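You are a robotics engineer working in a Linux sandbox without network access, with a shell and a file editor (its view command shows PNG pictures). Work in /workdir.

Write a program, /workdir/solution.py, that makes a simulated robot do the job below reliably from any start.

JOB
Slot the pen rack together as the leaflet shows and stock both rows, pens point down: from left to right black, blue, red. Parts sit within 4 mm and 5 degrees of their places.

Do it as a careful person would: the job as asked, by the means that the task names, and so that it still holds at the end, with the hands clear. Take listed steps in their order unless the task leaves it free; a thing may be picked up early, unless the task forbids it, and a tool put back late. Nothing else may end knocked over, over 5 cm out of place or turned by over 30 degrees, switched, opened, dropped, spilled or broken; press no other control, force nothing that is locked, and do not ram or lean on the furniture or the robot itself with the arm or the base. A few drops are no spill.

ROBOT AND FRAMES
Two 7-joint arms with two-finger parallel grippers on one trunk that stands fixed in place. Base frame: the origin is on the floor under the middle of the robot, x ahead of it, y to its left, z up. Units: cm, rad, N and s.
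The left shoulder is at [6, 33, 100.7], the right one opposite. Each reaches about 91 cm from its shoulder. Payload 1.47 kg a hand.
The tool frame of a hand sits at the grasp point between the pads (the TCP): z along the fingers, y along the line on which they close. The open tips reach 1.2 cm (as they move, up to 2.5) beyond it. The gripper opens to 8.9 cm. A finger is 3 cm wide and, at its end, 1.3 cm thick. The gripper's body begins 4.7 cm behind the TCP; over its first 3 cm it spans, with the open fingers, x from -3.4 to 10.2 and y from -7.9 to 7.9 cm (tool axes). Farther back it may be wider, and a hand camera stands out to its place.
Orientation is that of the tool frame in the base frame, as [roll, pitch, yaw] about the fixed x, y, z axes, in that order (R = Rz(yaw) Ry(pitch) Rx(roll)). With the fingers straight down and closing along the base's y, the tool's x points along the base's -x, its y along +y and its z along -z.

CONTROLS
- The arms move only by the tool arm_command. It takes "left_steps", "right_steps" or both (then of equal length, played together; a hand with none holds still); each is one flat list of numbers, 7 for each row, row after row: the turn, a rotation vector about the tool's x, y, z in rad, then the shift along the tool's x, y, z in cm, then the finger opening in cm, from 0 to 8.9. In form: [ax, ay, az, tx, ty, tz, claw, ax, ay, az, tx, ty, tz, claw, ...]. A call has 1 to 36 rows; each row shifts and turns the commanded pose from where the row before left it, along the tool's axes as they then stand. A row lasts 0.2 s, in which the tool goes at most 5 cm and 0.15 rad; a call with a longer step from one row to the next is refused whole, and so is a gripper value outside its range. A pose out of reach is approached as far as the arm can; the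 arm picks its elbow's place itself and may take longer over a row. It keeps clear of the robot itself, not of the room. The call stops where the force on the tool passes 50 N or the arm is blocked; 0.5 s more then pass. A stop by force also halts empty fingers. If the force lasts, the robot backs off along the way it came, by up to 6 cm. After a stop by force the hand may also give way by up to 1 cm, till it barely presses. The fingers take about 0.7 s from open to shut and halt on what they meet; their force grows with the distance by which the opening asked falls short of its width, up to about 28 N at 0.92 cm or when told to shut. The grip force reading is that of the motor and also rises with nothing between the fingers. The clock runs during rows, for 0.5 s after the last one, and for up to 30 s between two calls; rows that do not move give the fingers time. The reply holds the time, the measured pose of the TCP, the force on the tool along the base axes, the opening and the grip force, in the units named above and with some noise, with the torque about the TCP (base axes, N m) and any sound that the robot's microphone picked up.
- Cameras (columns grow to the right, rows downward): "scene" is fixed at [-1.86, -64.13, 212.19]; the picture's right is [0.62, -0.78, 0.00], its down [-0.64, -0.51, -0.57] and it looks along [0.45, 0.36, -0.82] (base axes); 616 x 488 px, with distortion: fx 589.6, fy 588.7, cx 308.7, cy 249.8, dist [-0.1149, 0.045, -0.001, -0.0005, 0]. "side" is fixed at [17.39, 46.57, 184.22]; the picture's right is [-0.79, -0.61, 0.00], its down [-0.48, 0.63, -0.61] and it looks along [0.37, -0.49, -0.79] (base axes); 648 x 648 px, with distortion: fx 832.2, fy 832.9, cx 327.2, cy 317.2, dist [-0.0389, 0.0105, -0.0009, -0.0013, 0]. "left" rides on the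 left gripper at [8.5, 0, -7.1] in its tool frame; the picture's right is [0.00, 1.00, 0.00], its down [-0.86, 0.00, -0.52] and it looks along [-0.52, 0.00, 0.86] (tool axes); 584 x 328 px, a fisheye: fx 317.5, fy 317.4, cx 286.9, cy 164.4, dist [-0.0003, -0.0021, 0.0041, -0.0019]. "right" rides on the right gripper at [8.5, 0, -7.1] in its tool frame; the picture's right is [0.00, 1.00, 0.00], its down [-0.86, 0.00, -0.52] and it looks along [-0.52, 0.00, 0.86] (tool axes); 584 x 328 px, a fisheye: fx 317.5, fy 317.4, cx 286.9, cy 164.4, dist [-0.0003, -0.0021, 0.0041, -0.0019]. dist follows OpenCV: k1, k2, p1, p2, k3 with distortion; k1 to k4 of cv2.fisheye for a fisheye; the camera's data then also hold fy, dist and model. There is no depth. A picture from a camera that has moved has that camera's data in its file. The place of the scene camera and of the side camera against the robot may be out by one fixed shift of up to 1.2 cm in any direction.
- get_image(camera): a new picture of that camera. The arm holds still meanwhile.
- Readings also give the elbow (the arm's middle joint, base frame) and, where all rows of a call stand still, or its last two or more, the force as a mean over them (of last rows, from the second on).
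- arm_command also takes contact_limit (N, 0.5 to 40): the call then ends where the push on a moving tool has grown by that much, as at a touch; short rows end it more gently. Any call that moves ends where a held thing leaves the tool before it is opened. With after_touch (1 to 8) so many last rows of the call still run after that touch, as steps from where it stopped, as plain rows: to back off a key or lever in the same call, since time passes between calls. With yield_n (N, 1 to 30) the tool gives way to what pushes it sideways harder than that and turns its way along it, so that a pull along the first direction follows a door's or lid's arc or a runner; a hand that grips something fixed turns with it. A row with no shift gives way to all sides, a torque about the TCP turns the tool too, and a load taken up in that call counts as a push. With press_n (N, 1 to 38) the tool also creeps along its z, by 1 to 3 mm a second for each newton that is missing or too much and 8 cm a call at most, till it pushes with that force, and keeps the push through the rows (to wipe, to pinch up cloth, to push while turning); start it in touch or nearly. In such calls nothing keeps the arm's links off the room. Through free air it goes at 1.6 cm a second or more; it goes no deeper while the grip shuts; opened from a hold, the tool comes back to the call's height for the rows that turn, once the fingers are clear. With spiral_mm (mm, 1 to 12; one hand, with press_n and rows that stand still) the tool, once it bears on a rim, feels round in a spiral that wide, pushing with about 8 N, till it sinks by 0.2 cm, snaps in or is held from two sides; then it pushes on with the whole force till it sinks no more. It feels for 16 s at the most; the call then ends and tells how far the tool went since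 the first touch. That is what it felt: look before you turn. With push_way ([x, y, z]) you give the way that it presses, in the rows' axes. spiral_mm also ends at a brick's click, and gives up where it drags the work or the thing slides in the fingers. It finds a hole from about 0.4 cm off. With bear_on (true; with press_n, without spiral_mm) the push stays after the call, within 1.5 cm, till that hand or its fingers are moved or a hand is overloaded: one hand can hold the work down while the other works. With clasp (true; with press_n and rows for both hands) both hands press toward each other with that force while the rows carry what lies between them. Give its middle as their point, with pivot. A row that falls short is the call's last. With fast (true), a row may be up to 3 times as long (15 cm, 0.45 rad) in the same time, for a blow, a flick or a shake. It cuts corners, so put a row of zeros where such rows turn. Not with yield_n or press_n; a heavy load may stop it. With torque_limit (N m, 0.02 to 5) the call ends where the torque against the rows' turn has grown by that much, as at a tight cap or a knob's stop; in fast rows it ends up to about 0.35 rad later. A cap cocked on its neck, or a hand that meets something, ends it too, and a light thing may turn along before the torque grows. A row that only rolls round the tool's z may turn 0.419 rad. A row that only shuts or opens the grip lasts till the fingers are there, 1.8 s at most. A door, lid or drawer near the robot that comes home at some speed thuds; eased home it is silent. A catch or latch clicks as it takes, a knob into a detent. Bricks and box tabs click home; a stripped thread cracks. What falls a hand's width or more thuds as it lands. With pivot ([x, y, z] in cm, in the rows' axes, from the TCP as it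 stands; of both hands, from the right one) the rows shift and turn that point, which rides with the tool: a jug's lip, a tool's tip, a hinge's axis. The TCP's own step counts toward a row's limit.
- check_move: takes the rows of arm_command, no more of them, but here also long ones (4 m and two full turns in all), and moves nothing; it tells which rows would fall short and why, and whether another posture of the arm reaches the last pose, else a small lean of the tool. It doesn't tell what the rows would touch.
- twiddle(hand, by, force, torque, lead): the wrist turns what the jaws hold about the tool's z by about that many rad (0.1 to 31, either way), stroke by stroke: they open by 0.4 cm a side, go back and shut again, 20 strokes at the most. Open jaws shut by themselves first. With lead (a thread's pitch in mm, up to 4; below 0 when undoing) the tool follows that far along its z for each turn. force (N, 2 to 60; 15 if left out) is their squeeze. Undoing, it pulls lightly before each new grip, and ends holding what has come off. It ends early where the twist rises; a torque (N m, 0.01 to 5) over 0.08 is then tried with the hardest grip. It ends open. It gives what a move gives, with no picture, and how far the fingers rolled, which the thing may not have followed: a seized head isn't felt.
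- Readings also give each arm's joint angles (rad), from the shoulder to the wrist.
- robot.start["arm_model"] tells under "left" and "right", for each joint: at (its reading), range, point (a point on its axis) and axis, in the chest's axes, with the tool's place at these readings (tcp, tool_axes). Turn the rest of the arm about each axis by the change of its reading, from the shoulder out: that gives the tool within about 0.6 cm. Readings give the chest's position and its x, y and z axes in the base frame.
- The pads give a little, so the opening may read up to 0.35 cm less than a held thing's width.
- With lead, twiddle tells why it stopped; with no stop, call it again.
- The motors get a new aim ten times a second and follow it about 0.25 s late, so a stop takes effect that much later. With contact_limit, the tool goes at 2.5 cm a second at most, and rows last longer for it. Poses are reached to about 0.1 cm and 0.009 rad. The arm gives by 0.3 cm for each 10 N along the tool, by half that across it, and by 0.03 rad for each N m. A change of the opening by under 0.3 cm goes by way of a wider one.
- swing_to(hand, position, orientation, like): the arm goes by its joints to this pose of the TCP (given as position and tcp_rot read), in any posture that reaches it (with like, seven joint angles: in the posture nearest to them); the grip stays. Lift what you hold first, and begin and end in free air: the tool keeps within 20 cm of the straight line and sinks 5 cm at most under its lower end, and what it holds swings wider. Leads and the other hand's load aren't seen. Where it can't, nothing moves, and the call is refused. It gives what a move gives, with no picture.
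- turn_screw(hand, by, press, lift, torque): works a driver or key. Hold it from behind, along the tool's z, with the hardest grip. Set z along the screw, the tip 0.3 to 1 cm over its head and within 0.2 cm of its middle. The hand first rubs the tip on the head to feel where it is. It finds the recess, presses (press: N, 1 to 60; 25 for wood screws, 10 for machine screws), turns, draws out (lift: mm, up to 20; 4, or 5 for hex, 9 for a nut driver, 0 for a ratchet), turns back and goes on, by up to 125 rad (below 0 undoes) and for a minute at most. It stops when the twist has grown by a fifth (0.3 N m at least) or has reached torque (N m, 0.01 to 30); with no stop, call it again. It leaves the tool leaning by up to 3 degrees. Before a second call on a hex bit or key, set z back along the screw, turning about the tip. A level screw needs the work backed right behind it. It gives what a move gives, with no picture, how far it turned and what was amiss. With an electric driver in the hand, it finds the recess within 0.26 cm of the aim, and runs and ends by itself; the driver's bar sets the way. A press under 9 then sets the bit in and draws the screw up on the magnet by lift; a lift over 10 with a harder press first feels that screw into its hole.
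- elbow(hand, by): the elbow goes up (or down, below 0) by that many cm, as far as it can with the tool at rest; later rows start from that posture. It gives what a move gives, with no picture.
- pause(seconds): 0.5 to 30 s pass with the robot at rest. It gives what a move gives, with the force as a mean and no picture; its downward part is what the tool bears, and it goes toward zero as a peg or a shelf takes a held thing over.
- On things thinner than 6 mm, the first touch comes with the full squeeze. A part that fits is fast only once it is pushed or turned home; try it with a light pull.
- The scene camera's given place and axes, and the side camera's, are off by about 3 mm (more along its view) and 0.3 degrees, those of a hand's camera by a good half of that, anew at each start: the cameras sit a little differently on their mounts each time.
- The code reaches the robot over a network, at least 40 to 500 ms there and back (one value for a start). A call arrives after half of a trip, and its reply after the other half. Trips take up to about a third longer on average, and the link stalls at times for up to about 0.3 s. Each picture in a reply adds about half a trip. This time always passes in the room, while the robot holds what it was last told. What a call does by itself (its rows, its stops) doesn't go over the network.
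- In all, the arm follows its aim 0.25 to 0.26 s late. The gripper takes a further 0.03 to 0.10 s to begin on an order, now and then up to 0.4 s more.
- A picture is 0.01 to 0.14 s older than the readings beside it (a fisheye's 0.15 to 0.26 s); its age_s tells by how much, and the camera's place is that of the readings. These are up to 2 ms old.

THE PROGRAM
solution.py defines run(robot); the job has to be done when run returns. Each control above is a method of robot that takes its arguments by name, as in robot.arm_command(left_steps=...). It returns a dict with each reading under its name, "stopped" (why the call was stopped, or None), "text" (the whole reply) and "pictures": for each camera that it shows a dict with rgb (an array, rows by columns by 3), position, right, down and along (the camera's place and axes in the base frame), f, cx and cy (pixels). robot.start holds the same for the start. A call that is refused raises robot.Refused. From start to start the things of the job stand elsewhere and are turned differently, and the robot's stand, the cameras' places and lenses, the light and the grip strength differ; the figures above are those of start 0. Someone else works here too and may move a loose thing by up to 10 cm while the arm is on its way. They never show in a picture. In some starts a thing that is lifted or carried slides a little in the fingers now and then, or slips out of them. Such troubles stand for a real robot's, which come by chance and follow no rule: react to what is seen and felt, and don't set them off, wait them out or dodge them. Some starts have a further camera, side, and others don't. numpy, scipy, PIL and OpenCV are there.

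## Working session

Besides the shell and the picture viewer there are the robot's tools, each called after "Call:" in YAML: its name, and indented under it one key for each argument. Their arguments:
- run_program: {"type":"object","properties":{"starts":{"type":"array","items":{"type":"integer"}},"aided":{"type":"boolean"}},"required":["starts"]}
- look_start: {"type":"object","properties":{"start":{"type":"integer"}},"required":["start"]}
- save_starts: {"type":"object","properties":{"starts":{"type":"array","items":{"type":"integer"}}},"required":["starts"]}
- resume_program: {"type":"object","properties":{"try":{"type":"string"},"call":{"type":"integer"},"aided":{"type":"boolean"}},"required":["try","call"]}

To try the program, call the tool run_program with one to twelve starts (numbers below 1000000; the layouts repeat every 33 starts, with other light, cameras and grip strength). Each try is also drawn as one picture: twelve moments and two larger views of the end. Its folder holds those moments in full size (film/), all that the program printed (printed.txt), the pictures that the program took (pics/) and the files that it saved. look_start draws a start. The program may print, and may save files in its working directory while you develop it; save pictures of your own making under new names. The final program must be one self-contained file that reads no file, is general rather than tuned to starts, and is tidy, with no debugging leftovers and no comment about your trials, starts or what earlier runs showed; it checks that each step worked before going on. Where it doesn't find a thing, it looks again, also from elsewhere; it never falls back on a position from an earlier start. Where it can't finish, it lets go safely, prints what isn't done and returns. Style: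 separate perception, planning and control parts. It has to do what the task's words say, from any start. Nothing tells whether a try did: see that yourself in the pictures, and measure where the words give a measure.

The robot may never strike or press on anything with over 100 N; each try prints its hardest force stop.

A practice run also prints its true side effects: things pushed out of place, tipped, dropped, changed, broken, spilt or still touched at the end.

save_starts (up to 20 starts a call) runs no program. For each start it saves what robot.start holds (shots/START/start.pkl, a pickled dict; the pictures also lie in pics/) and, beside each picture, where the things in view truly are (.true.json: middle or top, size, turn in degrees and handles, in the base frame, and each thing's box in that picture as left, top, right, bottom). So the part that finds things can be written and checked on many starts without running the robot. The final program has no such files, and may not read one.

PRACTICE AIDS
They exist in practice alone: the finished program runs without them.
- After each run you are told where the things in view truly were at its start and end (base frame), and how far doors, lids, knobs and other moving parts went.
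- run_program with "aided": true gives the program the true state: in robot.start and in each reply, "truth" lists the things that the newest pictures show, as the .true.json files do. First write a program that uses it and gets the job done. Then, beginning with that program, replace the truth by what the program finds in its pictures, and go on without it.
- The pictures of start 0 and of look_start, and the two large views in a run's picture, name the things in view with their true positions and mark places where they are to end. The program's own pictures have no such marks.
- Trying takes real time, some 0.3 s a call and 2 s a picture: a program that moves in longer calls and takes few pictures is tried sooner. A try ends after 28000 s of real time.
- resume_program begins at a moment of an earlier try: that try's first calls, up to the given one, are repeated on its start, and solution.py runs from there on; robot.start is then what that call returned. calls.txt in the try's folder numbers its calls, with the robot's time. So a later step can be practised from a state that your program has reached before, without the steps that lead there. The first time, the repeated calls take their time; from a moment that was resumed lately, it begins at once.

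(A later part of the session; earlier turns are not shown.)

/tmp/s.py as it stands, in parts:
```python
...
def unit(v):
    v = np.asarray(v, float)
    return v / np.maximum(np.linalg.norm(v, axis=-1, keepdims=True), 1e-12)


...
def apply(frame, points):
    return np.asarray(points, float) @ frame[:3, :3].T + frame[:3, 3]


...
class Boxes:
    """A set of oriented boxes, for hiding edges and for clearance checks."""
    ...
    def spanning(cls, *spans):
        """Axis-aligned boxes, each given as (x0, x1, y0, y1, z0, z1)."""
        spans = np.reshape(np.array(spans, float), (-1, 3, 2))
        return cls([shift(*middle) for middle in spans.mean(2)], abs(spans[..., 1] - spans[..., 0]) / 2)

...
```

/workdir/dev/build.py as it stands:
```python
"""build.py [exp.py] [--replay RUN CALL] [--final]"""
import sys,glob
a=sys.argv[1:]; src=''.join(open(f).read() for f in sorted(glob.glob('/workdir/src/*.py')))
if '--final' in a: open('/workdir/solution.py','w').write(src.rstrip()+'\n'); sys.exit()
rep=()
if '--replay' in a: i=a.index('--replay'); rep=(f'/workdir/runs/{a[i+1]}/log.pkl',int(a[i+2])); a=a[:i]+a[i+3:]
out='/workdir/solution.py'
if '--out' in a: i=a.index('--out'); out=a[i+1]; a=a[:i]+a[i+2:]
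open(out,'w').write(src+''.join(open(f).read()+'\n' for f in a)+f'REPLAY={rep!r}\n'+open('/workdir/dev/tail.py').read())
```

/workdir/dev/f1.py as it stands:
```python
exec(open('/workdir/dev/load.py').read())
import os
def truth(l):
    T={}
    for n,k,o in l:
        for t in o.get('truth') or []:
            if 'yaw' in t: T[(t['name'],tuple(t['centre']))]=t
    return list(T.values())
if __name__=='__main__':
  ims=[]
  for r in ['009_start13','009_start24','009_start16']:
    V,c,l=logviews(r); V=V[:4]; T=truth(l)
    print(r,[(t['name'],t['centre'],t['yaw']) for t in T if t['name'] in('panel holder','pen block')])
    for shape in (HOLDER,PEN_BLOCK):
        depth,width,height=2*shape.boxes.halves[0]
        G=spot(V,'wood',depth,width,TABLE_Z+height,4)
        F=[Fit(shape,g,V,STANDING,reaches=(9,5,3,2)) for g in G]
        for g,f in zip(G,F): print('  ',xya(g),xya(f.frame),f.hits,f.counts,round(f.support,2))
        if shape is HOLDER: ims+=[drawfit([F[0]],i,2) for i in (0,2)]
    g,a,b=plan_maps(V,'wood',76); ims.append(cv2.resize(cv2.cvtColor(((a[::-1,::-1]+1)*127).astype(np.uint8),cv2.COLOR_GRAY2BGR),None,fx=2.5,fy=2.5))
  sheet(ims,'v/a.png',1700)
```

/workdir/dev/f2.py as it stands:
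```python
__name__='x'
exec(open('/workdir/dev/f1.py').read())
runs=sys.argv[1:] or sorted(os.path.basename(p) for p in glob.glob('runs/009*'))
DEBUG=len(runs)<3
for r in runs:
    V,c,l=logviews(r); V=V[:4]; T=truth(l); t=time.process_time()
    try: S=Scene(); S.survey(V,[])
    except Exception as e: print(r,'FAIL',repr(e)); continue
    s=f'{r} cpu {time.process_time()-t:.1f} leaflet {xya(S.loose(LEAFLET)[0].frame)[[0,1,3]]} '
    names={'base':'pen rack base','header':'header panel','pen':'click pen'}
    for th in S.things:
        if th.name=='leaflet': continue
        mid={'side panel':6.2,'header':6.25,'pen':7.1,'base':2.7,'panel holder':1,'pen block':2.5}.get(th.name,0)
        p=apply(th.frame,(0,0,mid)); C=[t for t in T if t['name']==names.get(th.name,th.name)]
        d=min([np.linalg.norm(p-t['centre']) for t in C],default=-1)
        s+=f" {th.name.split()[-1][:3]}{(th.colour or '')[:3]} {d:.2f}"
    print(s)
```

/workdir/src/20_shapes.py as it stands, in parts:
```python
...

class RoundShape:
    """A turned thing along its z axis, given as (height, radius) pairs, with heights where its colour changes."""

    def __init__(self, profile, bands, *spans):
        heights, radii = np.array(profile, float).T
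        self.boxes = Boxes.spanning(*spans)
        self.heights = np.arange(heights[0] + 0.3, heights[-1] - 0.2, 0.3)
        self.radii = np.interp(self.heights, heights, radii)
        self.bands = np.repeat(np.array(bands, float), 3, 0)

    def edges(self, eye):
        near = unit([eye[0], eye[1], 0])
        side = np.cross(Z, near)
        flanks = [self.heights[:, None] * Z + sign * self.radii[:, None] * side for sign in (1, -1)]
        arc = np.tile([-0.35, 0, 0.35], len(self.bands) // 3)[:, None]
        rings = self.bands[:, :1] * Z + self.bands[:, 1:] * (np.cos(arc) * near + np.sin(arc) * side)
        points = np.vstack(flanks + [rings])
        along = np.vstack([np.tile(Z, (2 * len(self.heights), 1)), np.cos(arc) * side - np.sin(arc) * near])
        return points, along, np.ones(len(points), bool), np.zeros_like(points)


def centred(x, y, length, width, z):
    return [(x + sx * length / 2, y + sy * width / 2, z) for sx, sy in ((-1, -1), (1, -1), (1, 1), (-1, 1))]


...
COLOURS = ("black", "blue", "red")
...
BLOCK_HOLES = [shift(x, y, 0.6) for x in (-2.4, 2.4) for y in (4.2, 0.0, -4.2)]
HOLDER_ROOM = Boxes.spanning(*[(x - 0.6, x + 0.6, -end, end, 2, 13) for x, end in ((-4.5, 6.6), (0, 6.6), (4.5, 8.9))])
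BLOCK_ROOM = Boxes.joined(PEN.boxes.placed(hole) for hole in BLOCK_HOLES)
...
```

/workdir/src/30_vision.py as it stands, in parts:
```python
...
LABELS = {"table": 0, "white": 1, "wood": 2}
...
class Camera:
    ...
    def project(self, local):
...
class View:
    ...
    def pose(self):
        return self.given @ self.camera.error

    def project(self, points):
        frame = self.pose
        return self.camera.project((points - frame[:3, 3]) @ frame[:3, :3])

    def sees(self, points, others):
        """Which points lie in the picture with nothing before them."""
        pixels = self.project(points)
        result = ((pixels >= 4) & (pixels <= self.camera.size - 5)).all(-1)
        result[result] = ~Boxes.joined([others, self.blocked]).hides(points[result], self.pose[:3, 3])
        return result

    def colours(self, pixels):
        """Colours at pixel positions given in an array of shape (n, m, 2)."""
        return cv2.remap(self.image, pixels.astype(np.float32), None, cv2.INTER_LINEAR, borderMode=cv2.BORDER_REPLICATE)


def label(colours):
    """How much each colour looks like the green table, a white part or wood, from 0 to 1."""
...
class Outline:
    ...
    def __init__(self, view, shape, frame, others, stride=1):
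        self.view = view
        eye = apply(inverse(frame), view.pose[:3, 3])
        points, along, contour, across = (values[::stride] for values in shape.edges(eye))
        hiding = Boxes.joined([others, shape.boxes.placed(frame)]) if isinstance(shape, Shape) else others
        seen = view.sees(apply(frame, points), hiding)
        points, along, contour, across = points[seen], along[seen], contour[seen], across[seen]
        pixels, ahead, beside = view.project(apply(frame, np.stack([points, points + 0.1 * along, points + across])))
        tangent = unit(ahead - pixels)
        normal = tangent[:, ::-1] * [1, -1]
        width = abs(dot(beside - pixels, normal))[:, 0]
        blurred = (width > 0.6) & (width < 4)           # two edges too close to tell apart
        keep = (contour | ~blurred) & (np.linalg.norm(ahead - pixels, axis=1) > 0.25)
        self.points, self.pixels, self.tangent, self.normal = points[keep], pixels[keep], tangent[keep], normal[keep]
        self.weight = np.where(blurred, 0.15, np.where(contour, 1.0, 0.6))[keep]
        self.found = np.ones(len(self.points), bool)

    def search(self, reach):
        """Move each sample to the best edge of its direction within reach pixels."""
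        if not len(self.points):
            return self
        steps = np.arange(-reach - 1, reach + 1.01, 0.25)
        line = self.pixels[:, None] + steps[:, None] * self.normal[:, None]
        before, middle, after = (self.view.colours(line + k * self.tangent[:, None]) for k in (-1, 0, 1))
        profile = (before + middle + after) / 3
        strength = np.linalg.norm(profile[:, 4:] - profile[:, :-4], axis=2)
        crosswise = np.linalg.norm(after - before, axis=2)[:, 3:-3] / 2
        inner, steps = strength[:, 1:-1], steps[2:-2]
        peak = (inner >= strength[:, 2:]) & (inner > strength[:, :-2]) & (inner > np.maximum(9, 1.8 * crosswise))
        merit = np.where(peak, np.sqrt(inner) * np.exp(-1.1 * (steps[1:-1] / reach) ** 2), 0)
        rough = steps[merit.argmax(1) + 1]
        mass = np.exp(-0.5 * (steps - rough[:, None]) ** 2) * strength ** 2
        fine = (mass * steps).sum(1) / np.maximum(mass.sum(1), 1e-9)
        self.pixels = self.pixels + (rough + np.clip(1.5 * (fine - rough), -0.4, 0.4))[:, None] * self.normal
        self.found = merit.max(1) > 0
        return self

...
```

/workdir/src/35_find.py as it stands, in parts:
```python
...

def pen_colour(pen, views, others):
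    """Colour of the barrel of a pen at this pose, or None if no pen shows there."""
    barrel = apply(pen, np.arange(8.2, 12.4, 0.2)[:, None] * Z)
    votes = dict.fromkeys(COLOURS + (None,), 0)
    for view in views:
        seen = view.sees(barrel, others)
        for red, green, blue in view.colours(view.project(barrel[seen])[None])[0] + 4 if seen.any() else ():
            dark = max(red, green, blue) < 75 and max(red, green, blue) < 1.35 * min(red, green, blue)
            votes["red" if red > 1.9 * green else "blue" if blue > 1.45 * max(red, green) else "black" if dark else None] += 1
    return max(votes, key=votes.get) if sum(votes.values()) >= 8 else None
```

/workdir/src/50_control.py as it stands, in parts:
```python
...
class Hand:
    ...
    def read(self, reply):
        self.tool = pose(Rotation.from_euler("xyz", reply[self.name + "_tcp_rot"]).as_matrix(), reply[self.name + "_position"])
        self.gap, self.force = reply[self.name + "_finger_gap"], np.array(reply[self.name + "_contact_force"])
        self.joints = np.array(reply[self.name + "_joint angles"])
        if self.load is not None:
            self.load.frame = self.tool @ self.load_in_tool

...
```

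View /workdir/v/a.png

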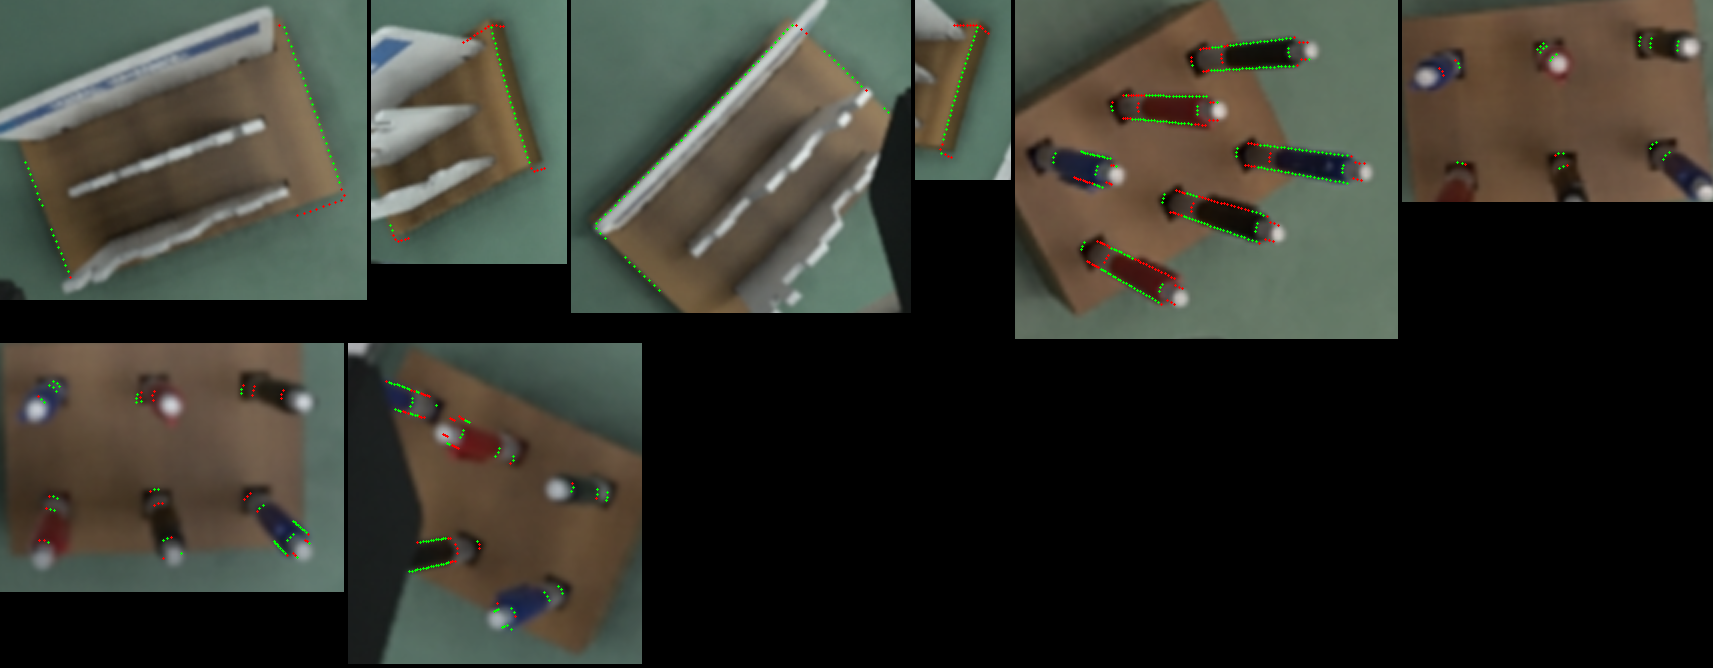

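```bash
cd /workdir && python3 - <<'E'
s=open('src/30_vision.py').read()
s=s.replace("        self.view = view\n        eye","        self.view, self.wooden = view, shape.colour == \"wood\"\n        eye")
s=s.replace("        merit = np.where(peak,","        if self.wooden:\n            wood = label(profile)[..., LABELS[\"wood\"]]\n            peak &= np.maximum(wood[:, 6:], wood[:, :-6]) > 0.2\n        merit = np.where(peak,")
open('src/30_vision.py','w').write(s)
s=open('src/20_shapes.py').read()
s=s.replace("(x - 0.6, x + 0.6, -end, end, 2, 13)","(x - 0.35, x + 0.35, -end, end, 2, 13)")
old=s[s.index("class RoundShape"):s.index("def centred")]
new='''class RoundShape:
    """A turned thing along its z axis, given as (height, radius) pairs, with heights where its colour changes."""

    colour = None

    def __init__(self, profile, bands, *spans):
        heights, radii = np.array(profile, float).T
        self.boxes = Boxes.spanning(*spans)
        self.heights = np.arange(heights[0] + 0.3, heights[-1] - 0.2, 0.3)
        self.radii = np.interp(self.heights, heights, radii)
        self.arcs = np.array([(*band, angle) for band in bands for angle in (-0.35, 0, 0.35)]
                             + [(*profile[-1], angle) for angle in np.linspace(1.7, 2 * math.pi - 1.7, 7)])

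    def edges(self, eye):
        near = unit([eye[0], eye[1], 0])
        side = np.cross(Z, near)
        flanks = [self.heights[:, None] * Z + sign * self.radii[:, None] * side for sign in (1, -1)]
        height, radius, angle = self.arcs.T[..., None]
        points = np.vstack(flanks + [height * Z + radius * (np.cos(angle) * near + np.sin(angle) * side)])
        along = np.vstack([np.tile(Z, (2 * len(self.heights), 1)), np.cos(angle) * side - np.sin(angle) * near])
        return points, along, np.ones(len(points), bool), np.zeros_like(points)


'''
s=s.replace(old,new)
open('src/20_shapes.py','w').write(s)
s=open('src/35_find.py').read()
old=s[s.index("def pen_colour"):]
new='''def pen_colour(pen, views, others):
    """Colour of the barrel of a pen at this pose, or None if no pen shows there."""
    barrel = apply(pen, np.arange(8.0, 12.1, 0.2)[:, None] * Z)
    votes = dict.fromkeys(COLOURS + (None,), 0.0)
    for view in views:
        broadside = np.linalg.norm(np.cross(unit(view.pose[:3, 3] - barrel[-1]), pen[:3, 2]))
        seen = view.sees(barrel, others) & (broadside > 0.2)
        for red, green, blue in view.colours(view.project(barrel[seen])[None])[0] + 8 if seen.any() else ():
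            dark = max(red, green, blue) < 65
            colour = "red" if red > 1.75 * green else "blue" if blue > 1.3 * max(red, green) else "black" if dark else None
            votes[colour] += broadside * (1.0 if colour else 0.5)
    return max(votes, key=votes.get) if sum(votes.values()) >= 2 else None


'''
s=s.replace(old,new); open('src/35_find.py','w').write(s)
E
(python3 dev/f2.py 009_start29 009_start0 009_start13 009_start24 009_start16 009_start11 & python3 dev/f2.py 009_start2 009_start4 009_start6 009_start10 009_start20 009_start31; wait) | cut -c1-230; python3 dev/build.py
```

```text
009_start29 cpu 18.7 leaflet [94.   -6.36 -4.  ]  bas 0.05 hol 0.08 pan 0.08 pan 0.05 hea 0.56 blo 0.05 penred 0.28 penbla 0.12 penblu 0.09 penblu 0.14 penred 0.18 penbla 0.23 pla 0.15 pla 0.14
009_start0 cpu 19.4 leaflet [ 96.5 -26.5   0. ]  bas 0.12 hol 0.11 pan 0.10 pan 0.28 hea 0.09 blo 0.10 penred 0.09 penbla 0.13 penblu 0.28 penblu 0.29 penred 0.11 penbla 0.06 pla 0.09 pla 0.11
009_start13 cpu 17.9 leaflet [87.  -8.5  0. ]  bas 0.06 hol 0.08 pan 0.10 pan 0.16 hea 0.35 blo 0.07 penred 0.23 penbla 0.05 penblu 0.14 penblu 0.09 penred 0.26 pen 0.27 pla 0.12 pla 0.09
009_start24 FAIL Trouble('the pen block is not to be seen')
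009_start16 cpu 18.4 leaflet [92.5  -8.93 -2.  ]  bas 0.16 hol 0.11 pan 0.05 pan 0.10 hea 0.42 blo 0.16 penred 0.12 penbla 0.28 penblu 0.30 penblu 0.19 penred 0.11 penbla 0.16 pla 0.16 pla 0.14
009_start11 cpu 17.9 leaflet [ 97.5  -17.93  -2.  ]  bas 0.08 hol 0.04 pan 0.07 pan 0.34 hea 0.11 blo 0.09 penred 0.16 penbla 0.12 penblu 0.25 penblu 0.24 penbla 0.27 penbla 0.19 pla 0.17 pla 0.21
009_start2 cpu 16.9 leaflet [ 86.   -12.07   2.  ]  bas 0.22 hol 0.18 pan 0.41 pan 0.25 hea 0.26 blo 0.14 penred 0.20 penbla 0.30 penblu 0.31 penblu 0.46 penred 0.13 penbla 0.31 pla 0.18 pla 0.11
009_start4 cpu 17.8 leaflet [ 96.   -12.64   4.  ]  bas 0.26 hol 0.14 pan 0.16 pan 0.26 hea 0.78 blo 0.23 penred 0.28 penbla 0.24 penblu 0.36 penblu 0.33 penred 0.30 penbla 0.40 pla 0.28 pla 0.31
009_start6 cpu 18.2 leaflet [96.   -1.36 -4.  ]  bas 0.16 hol 0.18 pan 0.23 pan 0.33 hea 0.21 blo 0.11 penred 0.17 penbla 0.30 penblu 0.20 penblu 0.21 penred 0.24 penbla 0.43 pla 0.21 pla 0.23
009_start10 cpu 17.6 leaflet [96.5 -9.   0. ]  bas 0.07 hol 0.06 pan 0.03 pan 0.51 hea 0.69 blo 0.07 penred 0.22 penbla 0.25 penblu 0.15 penblu 0.14 penred 0.23 penbla 0.29 pla 0.08 pla 0.10
009_start20 cpu 17.7 leaflet [91.51  0.79  6.  ]  bas 0.24 hol 0.06 pan 0.11 pan 0.18 hea 0.32 blo 0.11 penred 0.31 penbla 0.27 penblu 0.41 penblu 0.24 penred 0.33 penbla 0.34 pla 0.19 pla 0.15
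009_start31 cpu 17.2 leaflet [ 89.01 -11.71   6.  ]  bas 0.02 hol 0.05 pan 0.08 pan 0.17 hea 0.08 blo 0.08 penred 0.12 penbla 0.13 penblu 0.18 penblu 0.14 penred 0.14 penbla 0.04 pla 0.12 pla 0.10
```

```bash
cd /workdir && ls && wc -l src/* dev/* && cat src/00_head.py src/10_geometry.py src/20_shapes.py
```

```text
dev
pics
runs
shots
solution.py
src
start0
v
    19 src/00_head.py
   185 src/10_geometry.py
   202 src/20_shapes.py
   185 src/30_vision.py
   129 src/35_find.py
   139 src/38_scene.py
    80 src/40_body.py
   162 src/45_plan.py
   122 src/50_control.py
   218 src/60_job.py
     9 dev/build.py
    40 dev/cam.py
    92 dev/dims.py
    28 dev/dims2.py
    46 dev/e1.py
    53 dev/e2.py
    21 dev/e3.py
    21 dev/f1.py
    17 dev/f2.py
   181 dev/geometry0.py
    54 dev/harness.py
    43 dev/kin.py
     6 dev/lib0.py
    49 dev/load.py
    13 dev/mont.py
    52 dev/shapes0.py
    23 dev/study.py
    34 dev/study2.py
    24 dev/study3.py
    33 dev/study4.py
    14 dev/summ.py
    13 dev/t1.py
     9 dev/t2.py
    12 dev/t3.py
    16 dev/t4.py
    51 dev/tail.py
    73 dev/vision0.py
    87 dev/x1.py
    12 dev/x2.py
    16 dev/x3.py
  2583 total
"""Assemble the slot-together pen rack and stock it with pens.

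Lengths are in cm, forces in N and angles in degrees unless a name says otherwise.
Poses are 4 x 4 matrices in the robot's base frame.
"""

import itertools
import math

import cv2
import numpy as np
from scipy.sparse.csgraph import dijkstra
from scipy.spatial.transform import Rotation


class Trouble(Exception):
    """A step did not work; the message says what was seen or felt."""


# ======================================================================
# Geometry
# ======================================================================

X, Y, Z = np.eye(3)


def unit(v):
    v = np.asarray(v, float)
    return v / np.maximum(np.linalg.norm(v, axis=-1, keepdims=True), 1e-12)


def turn(vector):
    """Rotation matrix of a rotation vector."""
    angle = math.sqrt(vector[0] ** 2 + vector[1] ** 2 + vector[2] ** 2)
    if angle < 1e-12:
        return np.eye(3)
    x, y, z = vector[0] / angle, vector[1] / angle, vector[2] / angle
    k = np.array([[0, -z, y], [z, 0, -x], [-y, x, 0]])
    return np.eye(3) + math.sin(angle) * k + (1 - math.cos(angle)) * k @ k


def turn_vector(rotation):
    """Rotation vector of a rotation matrix."""
    skew = np.array([rotation[2, 1] - rotation[1, 2], rotation[0, 2] - rotation[2, 0],
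                     rotation[1, 0] - rotation[0, 1]]) / 2
    sine, cosine = math.sqrt(skew @ skew), (np.trace(rotation) - 1) / 2
    if cosine < -0.99:
        return Rotation.from_matrix(rotation).as_rotvec()
    return skew if sine < 1e-9 else skew * math.atan2(sine, cosine) / sine


def pose(rotation=None, position=(0, 0, 0)):
    result = np.eye(4)
    if rotation is not None:
        result[:3, :3] = rotation
    result[:3, 3] = position
    return result


def shift(x=0.0, y=0.0, z=0.0):
    return pose(None, (x, y, z))


def spin(axis, degrees):
    return pose(turn(np.asarray(axis, float) * math.radians(degrees)))


def inverse(frame):
    return pose(frame[:3, :3].T, -frame[:3, :3].T @ frame[:3, 3])


def moved(frame, offset):
    """The frame shifted along the base axes."""
    return pose(frame[:3, :3], frame[:3, 3] + offset)


def apply(frame, points):
    return np.asarray(points, float) @ frame[:3, :3].T + frame[:3, 3]


def as_frame(twist):
    """Small motion [shift, rotation vector] as a frame."""
    return pose(turn(twist[3:]), twist[:3])


def as_twist(frame):
    return np.concatenate([frame[:3, 3], turn_vector(frame[:3, :3])])


def line(a, b, step, degrees):
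    """Poses along the straight way from a to b, both included, at most a step and an angle apart."""
    twist = as_twist(inverse(a) @ b)
    count = max(1, math.ceil(max(np.linalg.norm(twist[:3]) / step, math.degrees(np.linalg.norm(twist[3:])) / degrees)))
    shares = np.linspace(0, 1, count + 1)[:, None]
    rotations = Rotation.from_rotvec(shares * twist[3:]).as_matrix()
    return a @ frames_from(rotations[..., 0], rotations[..., 2], shares * twist[:3])


def gap_between(a, b):
    """Distance in cm and angle in degrees between two poses."""
    twist = as_twist(inverse(a) @ b)
    return np.linalg.norm(twist[:3]), math.degrees(np.linalg.norm(twist[3:]))


def heading(vector):
    return math.degrees(math.atan2(vector[1], vector[0]))


def slant(vector):
    """Angle in degrees between a direction and straight up."""
    return math.degrees(math.acos(np.clip(unit(vector)[2], -1, 1)))


def wrap(degrees):
    return (degrees + 180) % 360 - 180


def hand_pose(position, azimuth, tilt=0.0, roll=0.0):
    """Tool pose with the fingers down and the camera side toward the azimuth.

    Tilt swings the fingers toward the camera side, roll swings them along the closing line.
    """
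    return shift(*position) @ spin(Z, azimuth) @ spin(X, 180) @ spin(Y, tilt) @ spin(X, roll)


class Boxes:
    """A set of oriented boxes, for hiding edges and for clearance checks."""

    def __init__(self, frames=(), halves=()):
        self.frames = np.reshape(np.array(frames, float), (-1, 4, 4))
        self.halves = np.reshape(np.array(halves, float), (-1, 3))

    @classmethod
    def spanning(cls, *spans):
        """Axis-aligned boxes, each given as (x0, x1, y0, y1, z0, z1)."""
        spans = np.reshape(np.array(spans, float), (-1, 3, 2))
        return cls([shift(*middle) for middle in spans.mean(2)], abs(spans[..., 1] - spans[..., 0]) / 2)

    @classmethod
    def joined(cls, sets):
        sets = [cls()] + list(sets)
        return cls(np.concatenate([s.frames for s in sets]), np.concatenate([s.halves for s in sets]))

    def placed(self, frame):
        return Boxes(frame @ self.frames, self.halves)

    def local(self, points):
        """Points in each box's axes: boxes by points by 3."""
        return (points[None] - self.frames[:, None, :3, 3]) @ self.frames[:, :3, :3]

    def hides(self, points, eye, slack=0.04):
        """Which points have a box between them and the eye."""
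        if not len(self.frames) or not len(points):
            return np.zeros(len(points), bool)
        start, end = self.local(points), self.local(eye[None])
        halves = self.halves[:, None] - slack
        outside = (abs(end) > halves).any(2)
        way = end - start
        way[abs(way) < 1e-9] = 1e-9
        low, high = (-halves - start) / way, (halves - start) / way
        enter, leave = np.minimum(low, high).max(2), np.maximum(low, high).min(2)
        return ((enter < leave) & (leave > 0) & (enter < 1) & outside).any(0)

    def grown(self, margin):
        return Boxes(self.frames, self.halves + margin)

    def gaps(self, frames, halves, cap=4.0):
        """For boxes given as frames (..., 4, 4) and halves (..., 3): the room to this set, up to cap."""
        shape = frames.shape[:-2]
        frames, halves = frames.reshape(-1, 4, 4), np.broadcast_to(halves, shape + (3,)).reshape(-1, 3)
        result = np.full(len(frames), cap)
        if len(self.frames) and len(frames):
            excess = np.maximum(abs(self.local(frames[:, :3, 3])) - self.halves[:, None], 0)
            mine, theirs = np.nonzero(np.linalg.norm(excess, axis=2) < np.linalg.norm(halves, axis=1) + cap)
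            np.minimum.at(result, theirs, separation(self.frames[mine], self.halves[mine], frames[theirs], halves[theirs]))
        return result.reshape(shape)


def separation(frames_a, a, frames_b, b):
    """Widest gap between paired boxes with halves a and b along a separating axis; below 0 they overlap."""
    back = frames_a[:, :3, :3].transpose(0, 2, 1)
    r = back @ frames_b[:, :3, :3]
    t = back @ (frames_b[:, :3, 3:] - frames_a[:, :3, 3:])
    size, a, b = abs(r), a[:, :, None], b[:, None, :]
    faces_a = abs(t) - a - (size * b).sum(2, keepdims=True)
    faces_b = abs((r * t).sum(1, keepdims=True)) - b - (size * a).sum(1, keepdims=True)
    i, j = [1, 2, 0], [2, 0, 1]
    edges = (abs(t[:, j] * r[:, i] - t[:, i] * r[:, j]) - a[:, i] * size[:, j] - a[:, j] * size[:, i]
             - b[:, :, i] * size[:, :, j] - b[:, :, j] * size[:, :, i] - 1e-4) / np.sqrt(1.0001 - r * r)
    return np.maximum(np.maximum(faces_a.max((1, 2)), faces_b.max((1, 2))), edges.max((1, 2)))


def frames_from(x_axes, z_axes, positions):
    """A stack of poses from stacks of axes and positions."""
    frames = np.zeros((len(positions), 4, 4))
    frames[:, :3] = np.stack([x_axes, np.cross(z_axes, x_axes), z_axes, positions], -1)
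    frames[:, 3, 3] = 1
    return frames


def dot(a, b):
    return (a * b).sum(-1, keepdims=True)


# ======================================================================
# The things: their shapes, and where they belong in the rack
# ======================================================================

class Shape:
    """A rigid thing in its own axes: boxes that fill it and samples along its edges.

    Each sample has the direction of its edge, the normals of the broad and of the narrow face
    that meet there, and the way across the narrow face to the edge on its other side.
    """

    def __init__(self, colour, *spans, spacing=0.45):
        self.colour, self.boxes, self.spacing = colour, Boxes.spanning(*spans), spacing
        self.points, self.along, self.broad, self.narrow, self.across = (np.zeros((0, 3)) for _ in range(5))

    def add_edge(self, a, b, broad, narrow, depth):
        a, b = np.array(a, float), np.array(b, float)
        length = np.linalg.norm(b - a)
        end = min(0.25, length / 2)
        count = int((length - 2 * end) / self.spacing) + 1
        spots = np.linspace(end, length - end, count) if count > 1 else np.array([length / 2])
        direction = (b - a) / length
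        self.points = np.vstack([self.points, a + spots[:, None] * direction])
        for name, value in (("along", direction), ("broad", broad), ("narrow", narrow),
                            ("across", -depth * np.asarray(broad))):
            setattr(self, name, np.vstack([getattr(self, name), np.tile(value, (count, 1))]))

    def add_rim(self, corners, normal, depth, hole=False):
        """A closed outline on a broad face; its walls reach depth behind that face."""
        corners = np.array(corners, float)
        following = np.roll(corners, -1, 0)
        sense = np.sign(np.cross(corners, following).sum(0) @ normal) * (-1 if hole else 1)
        for a, b in zip(corners, following):
            self.add_edge(a, b, normal, sense * np.cross(unit(b - a), normal), depth)

    def add_block(self, x0, x1, y0, y1, z0, z1):
        """Top rim and upright edges of a block."""
        corners = [(x0, y0, z1), (x1, y0, z1), (x1, y1, z1), (x0, y1, z1)]
        self.add_rim(corners, Z, z1 - z0)
        for x, y, _ in corners:
            self.add_edge((x, y, z0), (x, y, z1), X * np.sign(2 * x - x0 - x1), Y * np.sign(2 * y - y0 - y1), x1 - x0)

    def add_sheet(self, corners, normal, holes=()):
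        """Both rims of a flat part and of its holes; corners lie in its middle plane."""
        for side in (normal, -normal):
            self.add_rim(np.array(corners) + side * SHEET / 2, side, SHEET)
            for hole in holes:
                self.add_rim(np.array(hole) + side * SHEET / 2, side, SHEET, hole=True)

    def edges(self, eye):
        """Edge samples turned to the eye: points, directions, whether they are contours, and the way across
        the narrow face where that face shows."""
        ray = eye - self.points
        broad, narrow = dot(self.broad, ray)[:, 0] > 0, dot(self.narrow, ray)[:, 0] > 0
        shown = broad | narrow
        return self.points[shown], self.along[shown], (broad != narrow)[shown], (self.across * narrow[:, None])[shown]


class RoundShape:
    """A turned thing along its z axis, given as (height, radius) pairs, with heights where its colour changes."""

    colour = None

    def __init__(self, profile, bands, *spans):
        heights, radii = np.array(profile, float).T
        self.boxes = Boxes.spanning(*spans)
        self.heights = np.arange(heights[0] + 0.3, heights[-1] - 0.2, 0.3)
        self.radii = np.interp(self.heights, heights, radii)
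        self.arcs = np.array([(*band, angle) for band in bands for angle in (-0.35, 0, 0.35)]
                             + [(*profile[-1], angle) for angle in np.linspace(1.7, 2 * math.pi - 1.7, 7)])

    def edges(self, eye):
        near = unit([eye[0], eye[1], 0])
        side = np.cross(Z, near)
        flanks = [self.heights[:, None] * Z + sign * self.radii[:, None] * side for sign in (1, -1)]
        height, radius, angle = self.arcs.T[..., None]
        points = np.vstack(flanks + [height * Z + radius * (np.cos(angle) * near + np.sin(angle) * side)])
        along = np.vstack([np.tile(Z, (2 * len(self.heights), 1)), np.cos(angle) * side - np.sin(angle) * near])
        return points, along, np.ones(len(points), bool), np.zeros_like(points)


def centred(x, y, length, width, z):
    return [(x + sx * length / 2, y + sy * width / 2, z) for sx, sy in ((-1, -1), (1, -1), (1, 1), (-1, 1))]


SHEET = 0.5                                  # thickness of all flat parts
SLAB_TOP, STEP_TOP, GROOVE_FLOOR = 2.0, 5.4, 0.6
GROOVE_Y, GROOVE_LENGTH = 6.61, 13.02
SIDE_LENGTH, SIDE_HEIGHT = 12.9, 12.4
ROW_X = (-3.95, 1.65)                        # front row, back row
SHOULDER_Z = (5.45, 8.87)                    # where the plates rest on a side panel
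TAB_LENGTH, TAB_HEIGHT = 1.6, 1.0
COLUMN_Y = (3.6, 0.0, -3.6)                  # left to right, seen from the front
HOLE, POCKET_DEPTH = 1.46, 1.0
FORK_X, FORK_FLOOR, NOTCH_DEPTH = 4.96, 10.35, 2.0
PLATE_WIDTH, PLATE_LENGTH = 3.8, 16.6
HEADER_LENGTH, HEADER_HEIGHT = 17.6, 12.5
PEN_LENGTH = 14.2
COLOURS = ("black", "blue", "red")


def base_shape():
    slab, step = (-7.55, 7.55, -8.5, 8.5, 0, SLAB_TOP), (-0.54, 3.83, -5.8, 5.8, SLAB_TOP, STEP_TOP)
    shape = Shape("white", slab, step)
    shape.add_block(*slab)
    shape.add_block(*step)
    for y in (GROOVE_Y, -GROOVE_Y):
        shape.add_rim(centred(0, y, GROOVE_LENGTH, 0.62, SLAB_TOP), Z, SLAB_TOP - GROOVE_FLOOR, hole=True)
    for (x, z), y in itertools.product(zip(ROW_X, (SLAB_TOP, STEP_TOP)), COLUMN_Y):
        shape.add_rim(centred(x, y, HOLE, HOLE, z), Z, POCKET_DEPTH, hole=True)
    return shape


def side_shape():
    """Origin in the middle of the bottom edge, x toward the fork."""
    end, half, (low, high) = SIDE_LENGTH / 2, SHEET / 2, SHOULDER_Z
    tabs = [(x - TAB_LENGTH / 2, x + TAB_LENGTH / 2, z, z + TAB_HEIGHT) for x, z in zip(ROW_X, SHOULDER_Z)]
    prongs = [(3.85, FORK_X - 0.31, FORK_FLOOR, SIDE_HEIGHT), (FORK_X + 0.31, end, FORK_FLOOR, SIDE_HEIGHT)]
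    pieces = [(-end, end, 0, low), (-0.85, end, low, high), (3.85, end, high, FORK_FLOOR)] + tabs + prongs
    shape = Shape("white", *[(x0, x1, -half, half, z0, z1) for x0, x1, z0, z1 in pieces], spacing=0.35)

    def over(x0, x1, z0, z1):
        return [(x0, z0), (x0, z1), (x1, z1), (x1, z0)]

    outline = ([(-end, 0), (-end, low)] + over(*tabs[0]) + [(-1.66, low), (-0.83, high)] + over(*tabs[1])
               + [(3.85, high)] + over(*prongs[0])[1:] + over(*prongs[1])[:3] + [(end, 0)])
    shape.add_sheet([(x, 0, z) for x, z in outline], Y)
    return shape


def plate_shape():
    """Origin in the very middle, y along its length."""
    x, y, z = PLATE_WIDTH / 2, PLATE_LENGTH / 2, SHEET / 2
    shape = Shape("white", (-x, x, -y, y, -z, z), spacing=0.35)
    holes = [centred(0, at, HOLE, HOLE, 0) for at in COLUMN_Y] + [centred(0, at, 1.72, 0.62, 0) for at in (GROOVE_Y, -GROOVE_Y)]
    shape.add_sheet(centred(0, 0, PLATE_WIDTH, PLATE_LENGTH, 0), Z, holes)
    return shape


def header_shape():
    """Origin in the middle of the bottom edge, x toward its back."""
    end, top, half = HEADER_LENGTH / 2, HEADER_HEIGHT, SHEET / 2
    shape = Shape("white", (-half, half, -end, end, 0, top))
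    inner, outer = GROOVE_Y - 0.32, GROOVE_Y + 0.32
    left = [(inner, 0), (inner, NOTCH_DEPTH), (outer, NOTCH_DEPTH), (outer, 0), (end, 0),
            (end, top - 0.7), (end - 0.25, top - 0.25), (end - 0.7, top)]
    shape.add_sheet([(0, y, z) for y, z in left + [(-y, z) for y, z in reversed(left)]], X)
    return shape


def block_shape(depth, width, height):
    span = (-depth / 2, depth / 2, -width / 2, width / 2, 0, height)
    shape = Shape("wood", span)
    shape.add_block(*span)
    return shape


BASE, SIDE, PLATE, HEADER = base_shape(), side_shape(), plate_shape(), header_shape()
HOLDER, PEN_BLOCK = block_shape(12.5, 20.0, 2.0), block_shape(9.0, 12.5, 5.0)
PEN = RoundShape([(0, 0.1), (1.5, 0.48), (12.9, 0.5), (13.1, 0.3), (PEN_LENGTH, 0.3)],
                 [(4.4, 0.5), (7.5, 0.5), (13.0, 0.4)], (-0.55, 0.55, -0.55, 0.55, 0, PEN_LENGTH))
LEAFLET = Shape("white")                     # origin in the middle of its front foot, x toward its back
LEAFLET.boxes = Boxes([spin(Y, 25) @ shift(1, 0, 15)], [(1.5, 21.5, 15.5)])
SPINS = {SIDE: [0], HEADER: [0], PLATE: [0, 180], PEN: range(0, 360, 15)}      # turns about z that leave a part the same


class Seat:
    """A part's place in the axes of the base, whose x runs from its front to its back.

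    Entry is the height over that place at which the part first meets the rack, and
    guides are the seats of the parts that it meets there.
    """

    def __init__(self, name, shape, frame, entry, guides=(), colour=None):
        self.name, self.shape, self.frame, self.entry, self.guides, self.colour = name, shape, frame, entry, guides, colour


def rack_seats():
    """All seats, in the order of the leaflet."""
    sides = [Seat(f"{name} side panel", SIDE, shift(0, y, GROOVE_FLOOR), SLAB_TOP - GROOVE_FLOOR)
             for name, y in (("left", GROOVE_Y), ("right", -GROOVE_Y))]
    plates = [Seat(f"{name} hole plate", PLATE, shift(x, 0, GROOVE_FLOOR + z + SHEET / 2), TAB_HEIGHT, sides)
              for name, x, z in zip(("front", "back"), ROW_X, SHOULDER_Z)]
    depth = SIDE_HEIGHT - FORK_FLOOR + NOTCH_DEPTH
    header = Seat("header", HEADER, shift(FORK_X, 0, GROOVE_FLOOR + SIDE_HEIGHT - depth), depth, sides)
    pens = [Seat(f"{colour} pen of the {name} row", PEN, shift(x, y, floor), plate.frame[2, 3] + SHEET / 2 - floor, [plate], colour)
            for name, x, floor, plate in (("back", ROW_X[1], STEP_TOP - POCKET_DEPTH, plates[1]),
                                          ("front", ROW_X[0], SLAB_TOP - POCKET_DEPTH, plates[0]))
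            for colour, y in zip(COLOURS, COLUMN_Y)]
    return sides + plates + [header] + pens


SEATS = rack_seats()

# Places in the axes of the panel holder and of the pen block.
HOLDER_SLOTS = [shift(x, 0, 0.6) for x in (-4.5, 0.0, 4.5)]
BLOCK_HOLES = [shift(x, y, 0.6) for x in (-2.4, 2.4) for y in (4.2, 0.0, -4.2)]
HOLDER_ROOM = Boxes.spanning(*[(x - 0.35, x + 0.35, -end, end, 2, 13) for x, end in ((-4.5, 6.6), (0, 6.6), (4.5, 8.9))])
BLOCK_ROOM = Boxes.joined(PEN.boxes.placed(hole) for hole in BLOCK_HOLES)
REST_HEIGHT = 1.2
```

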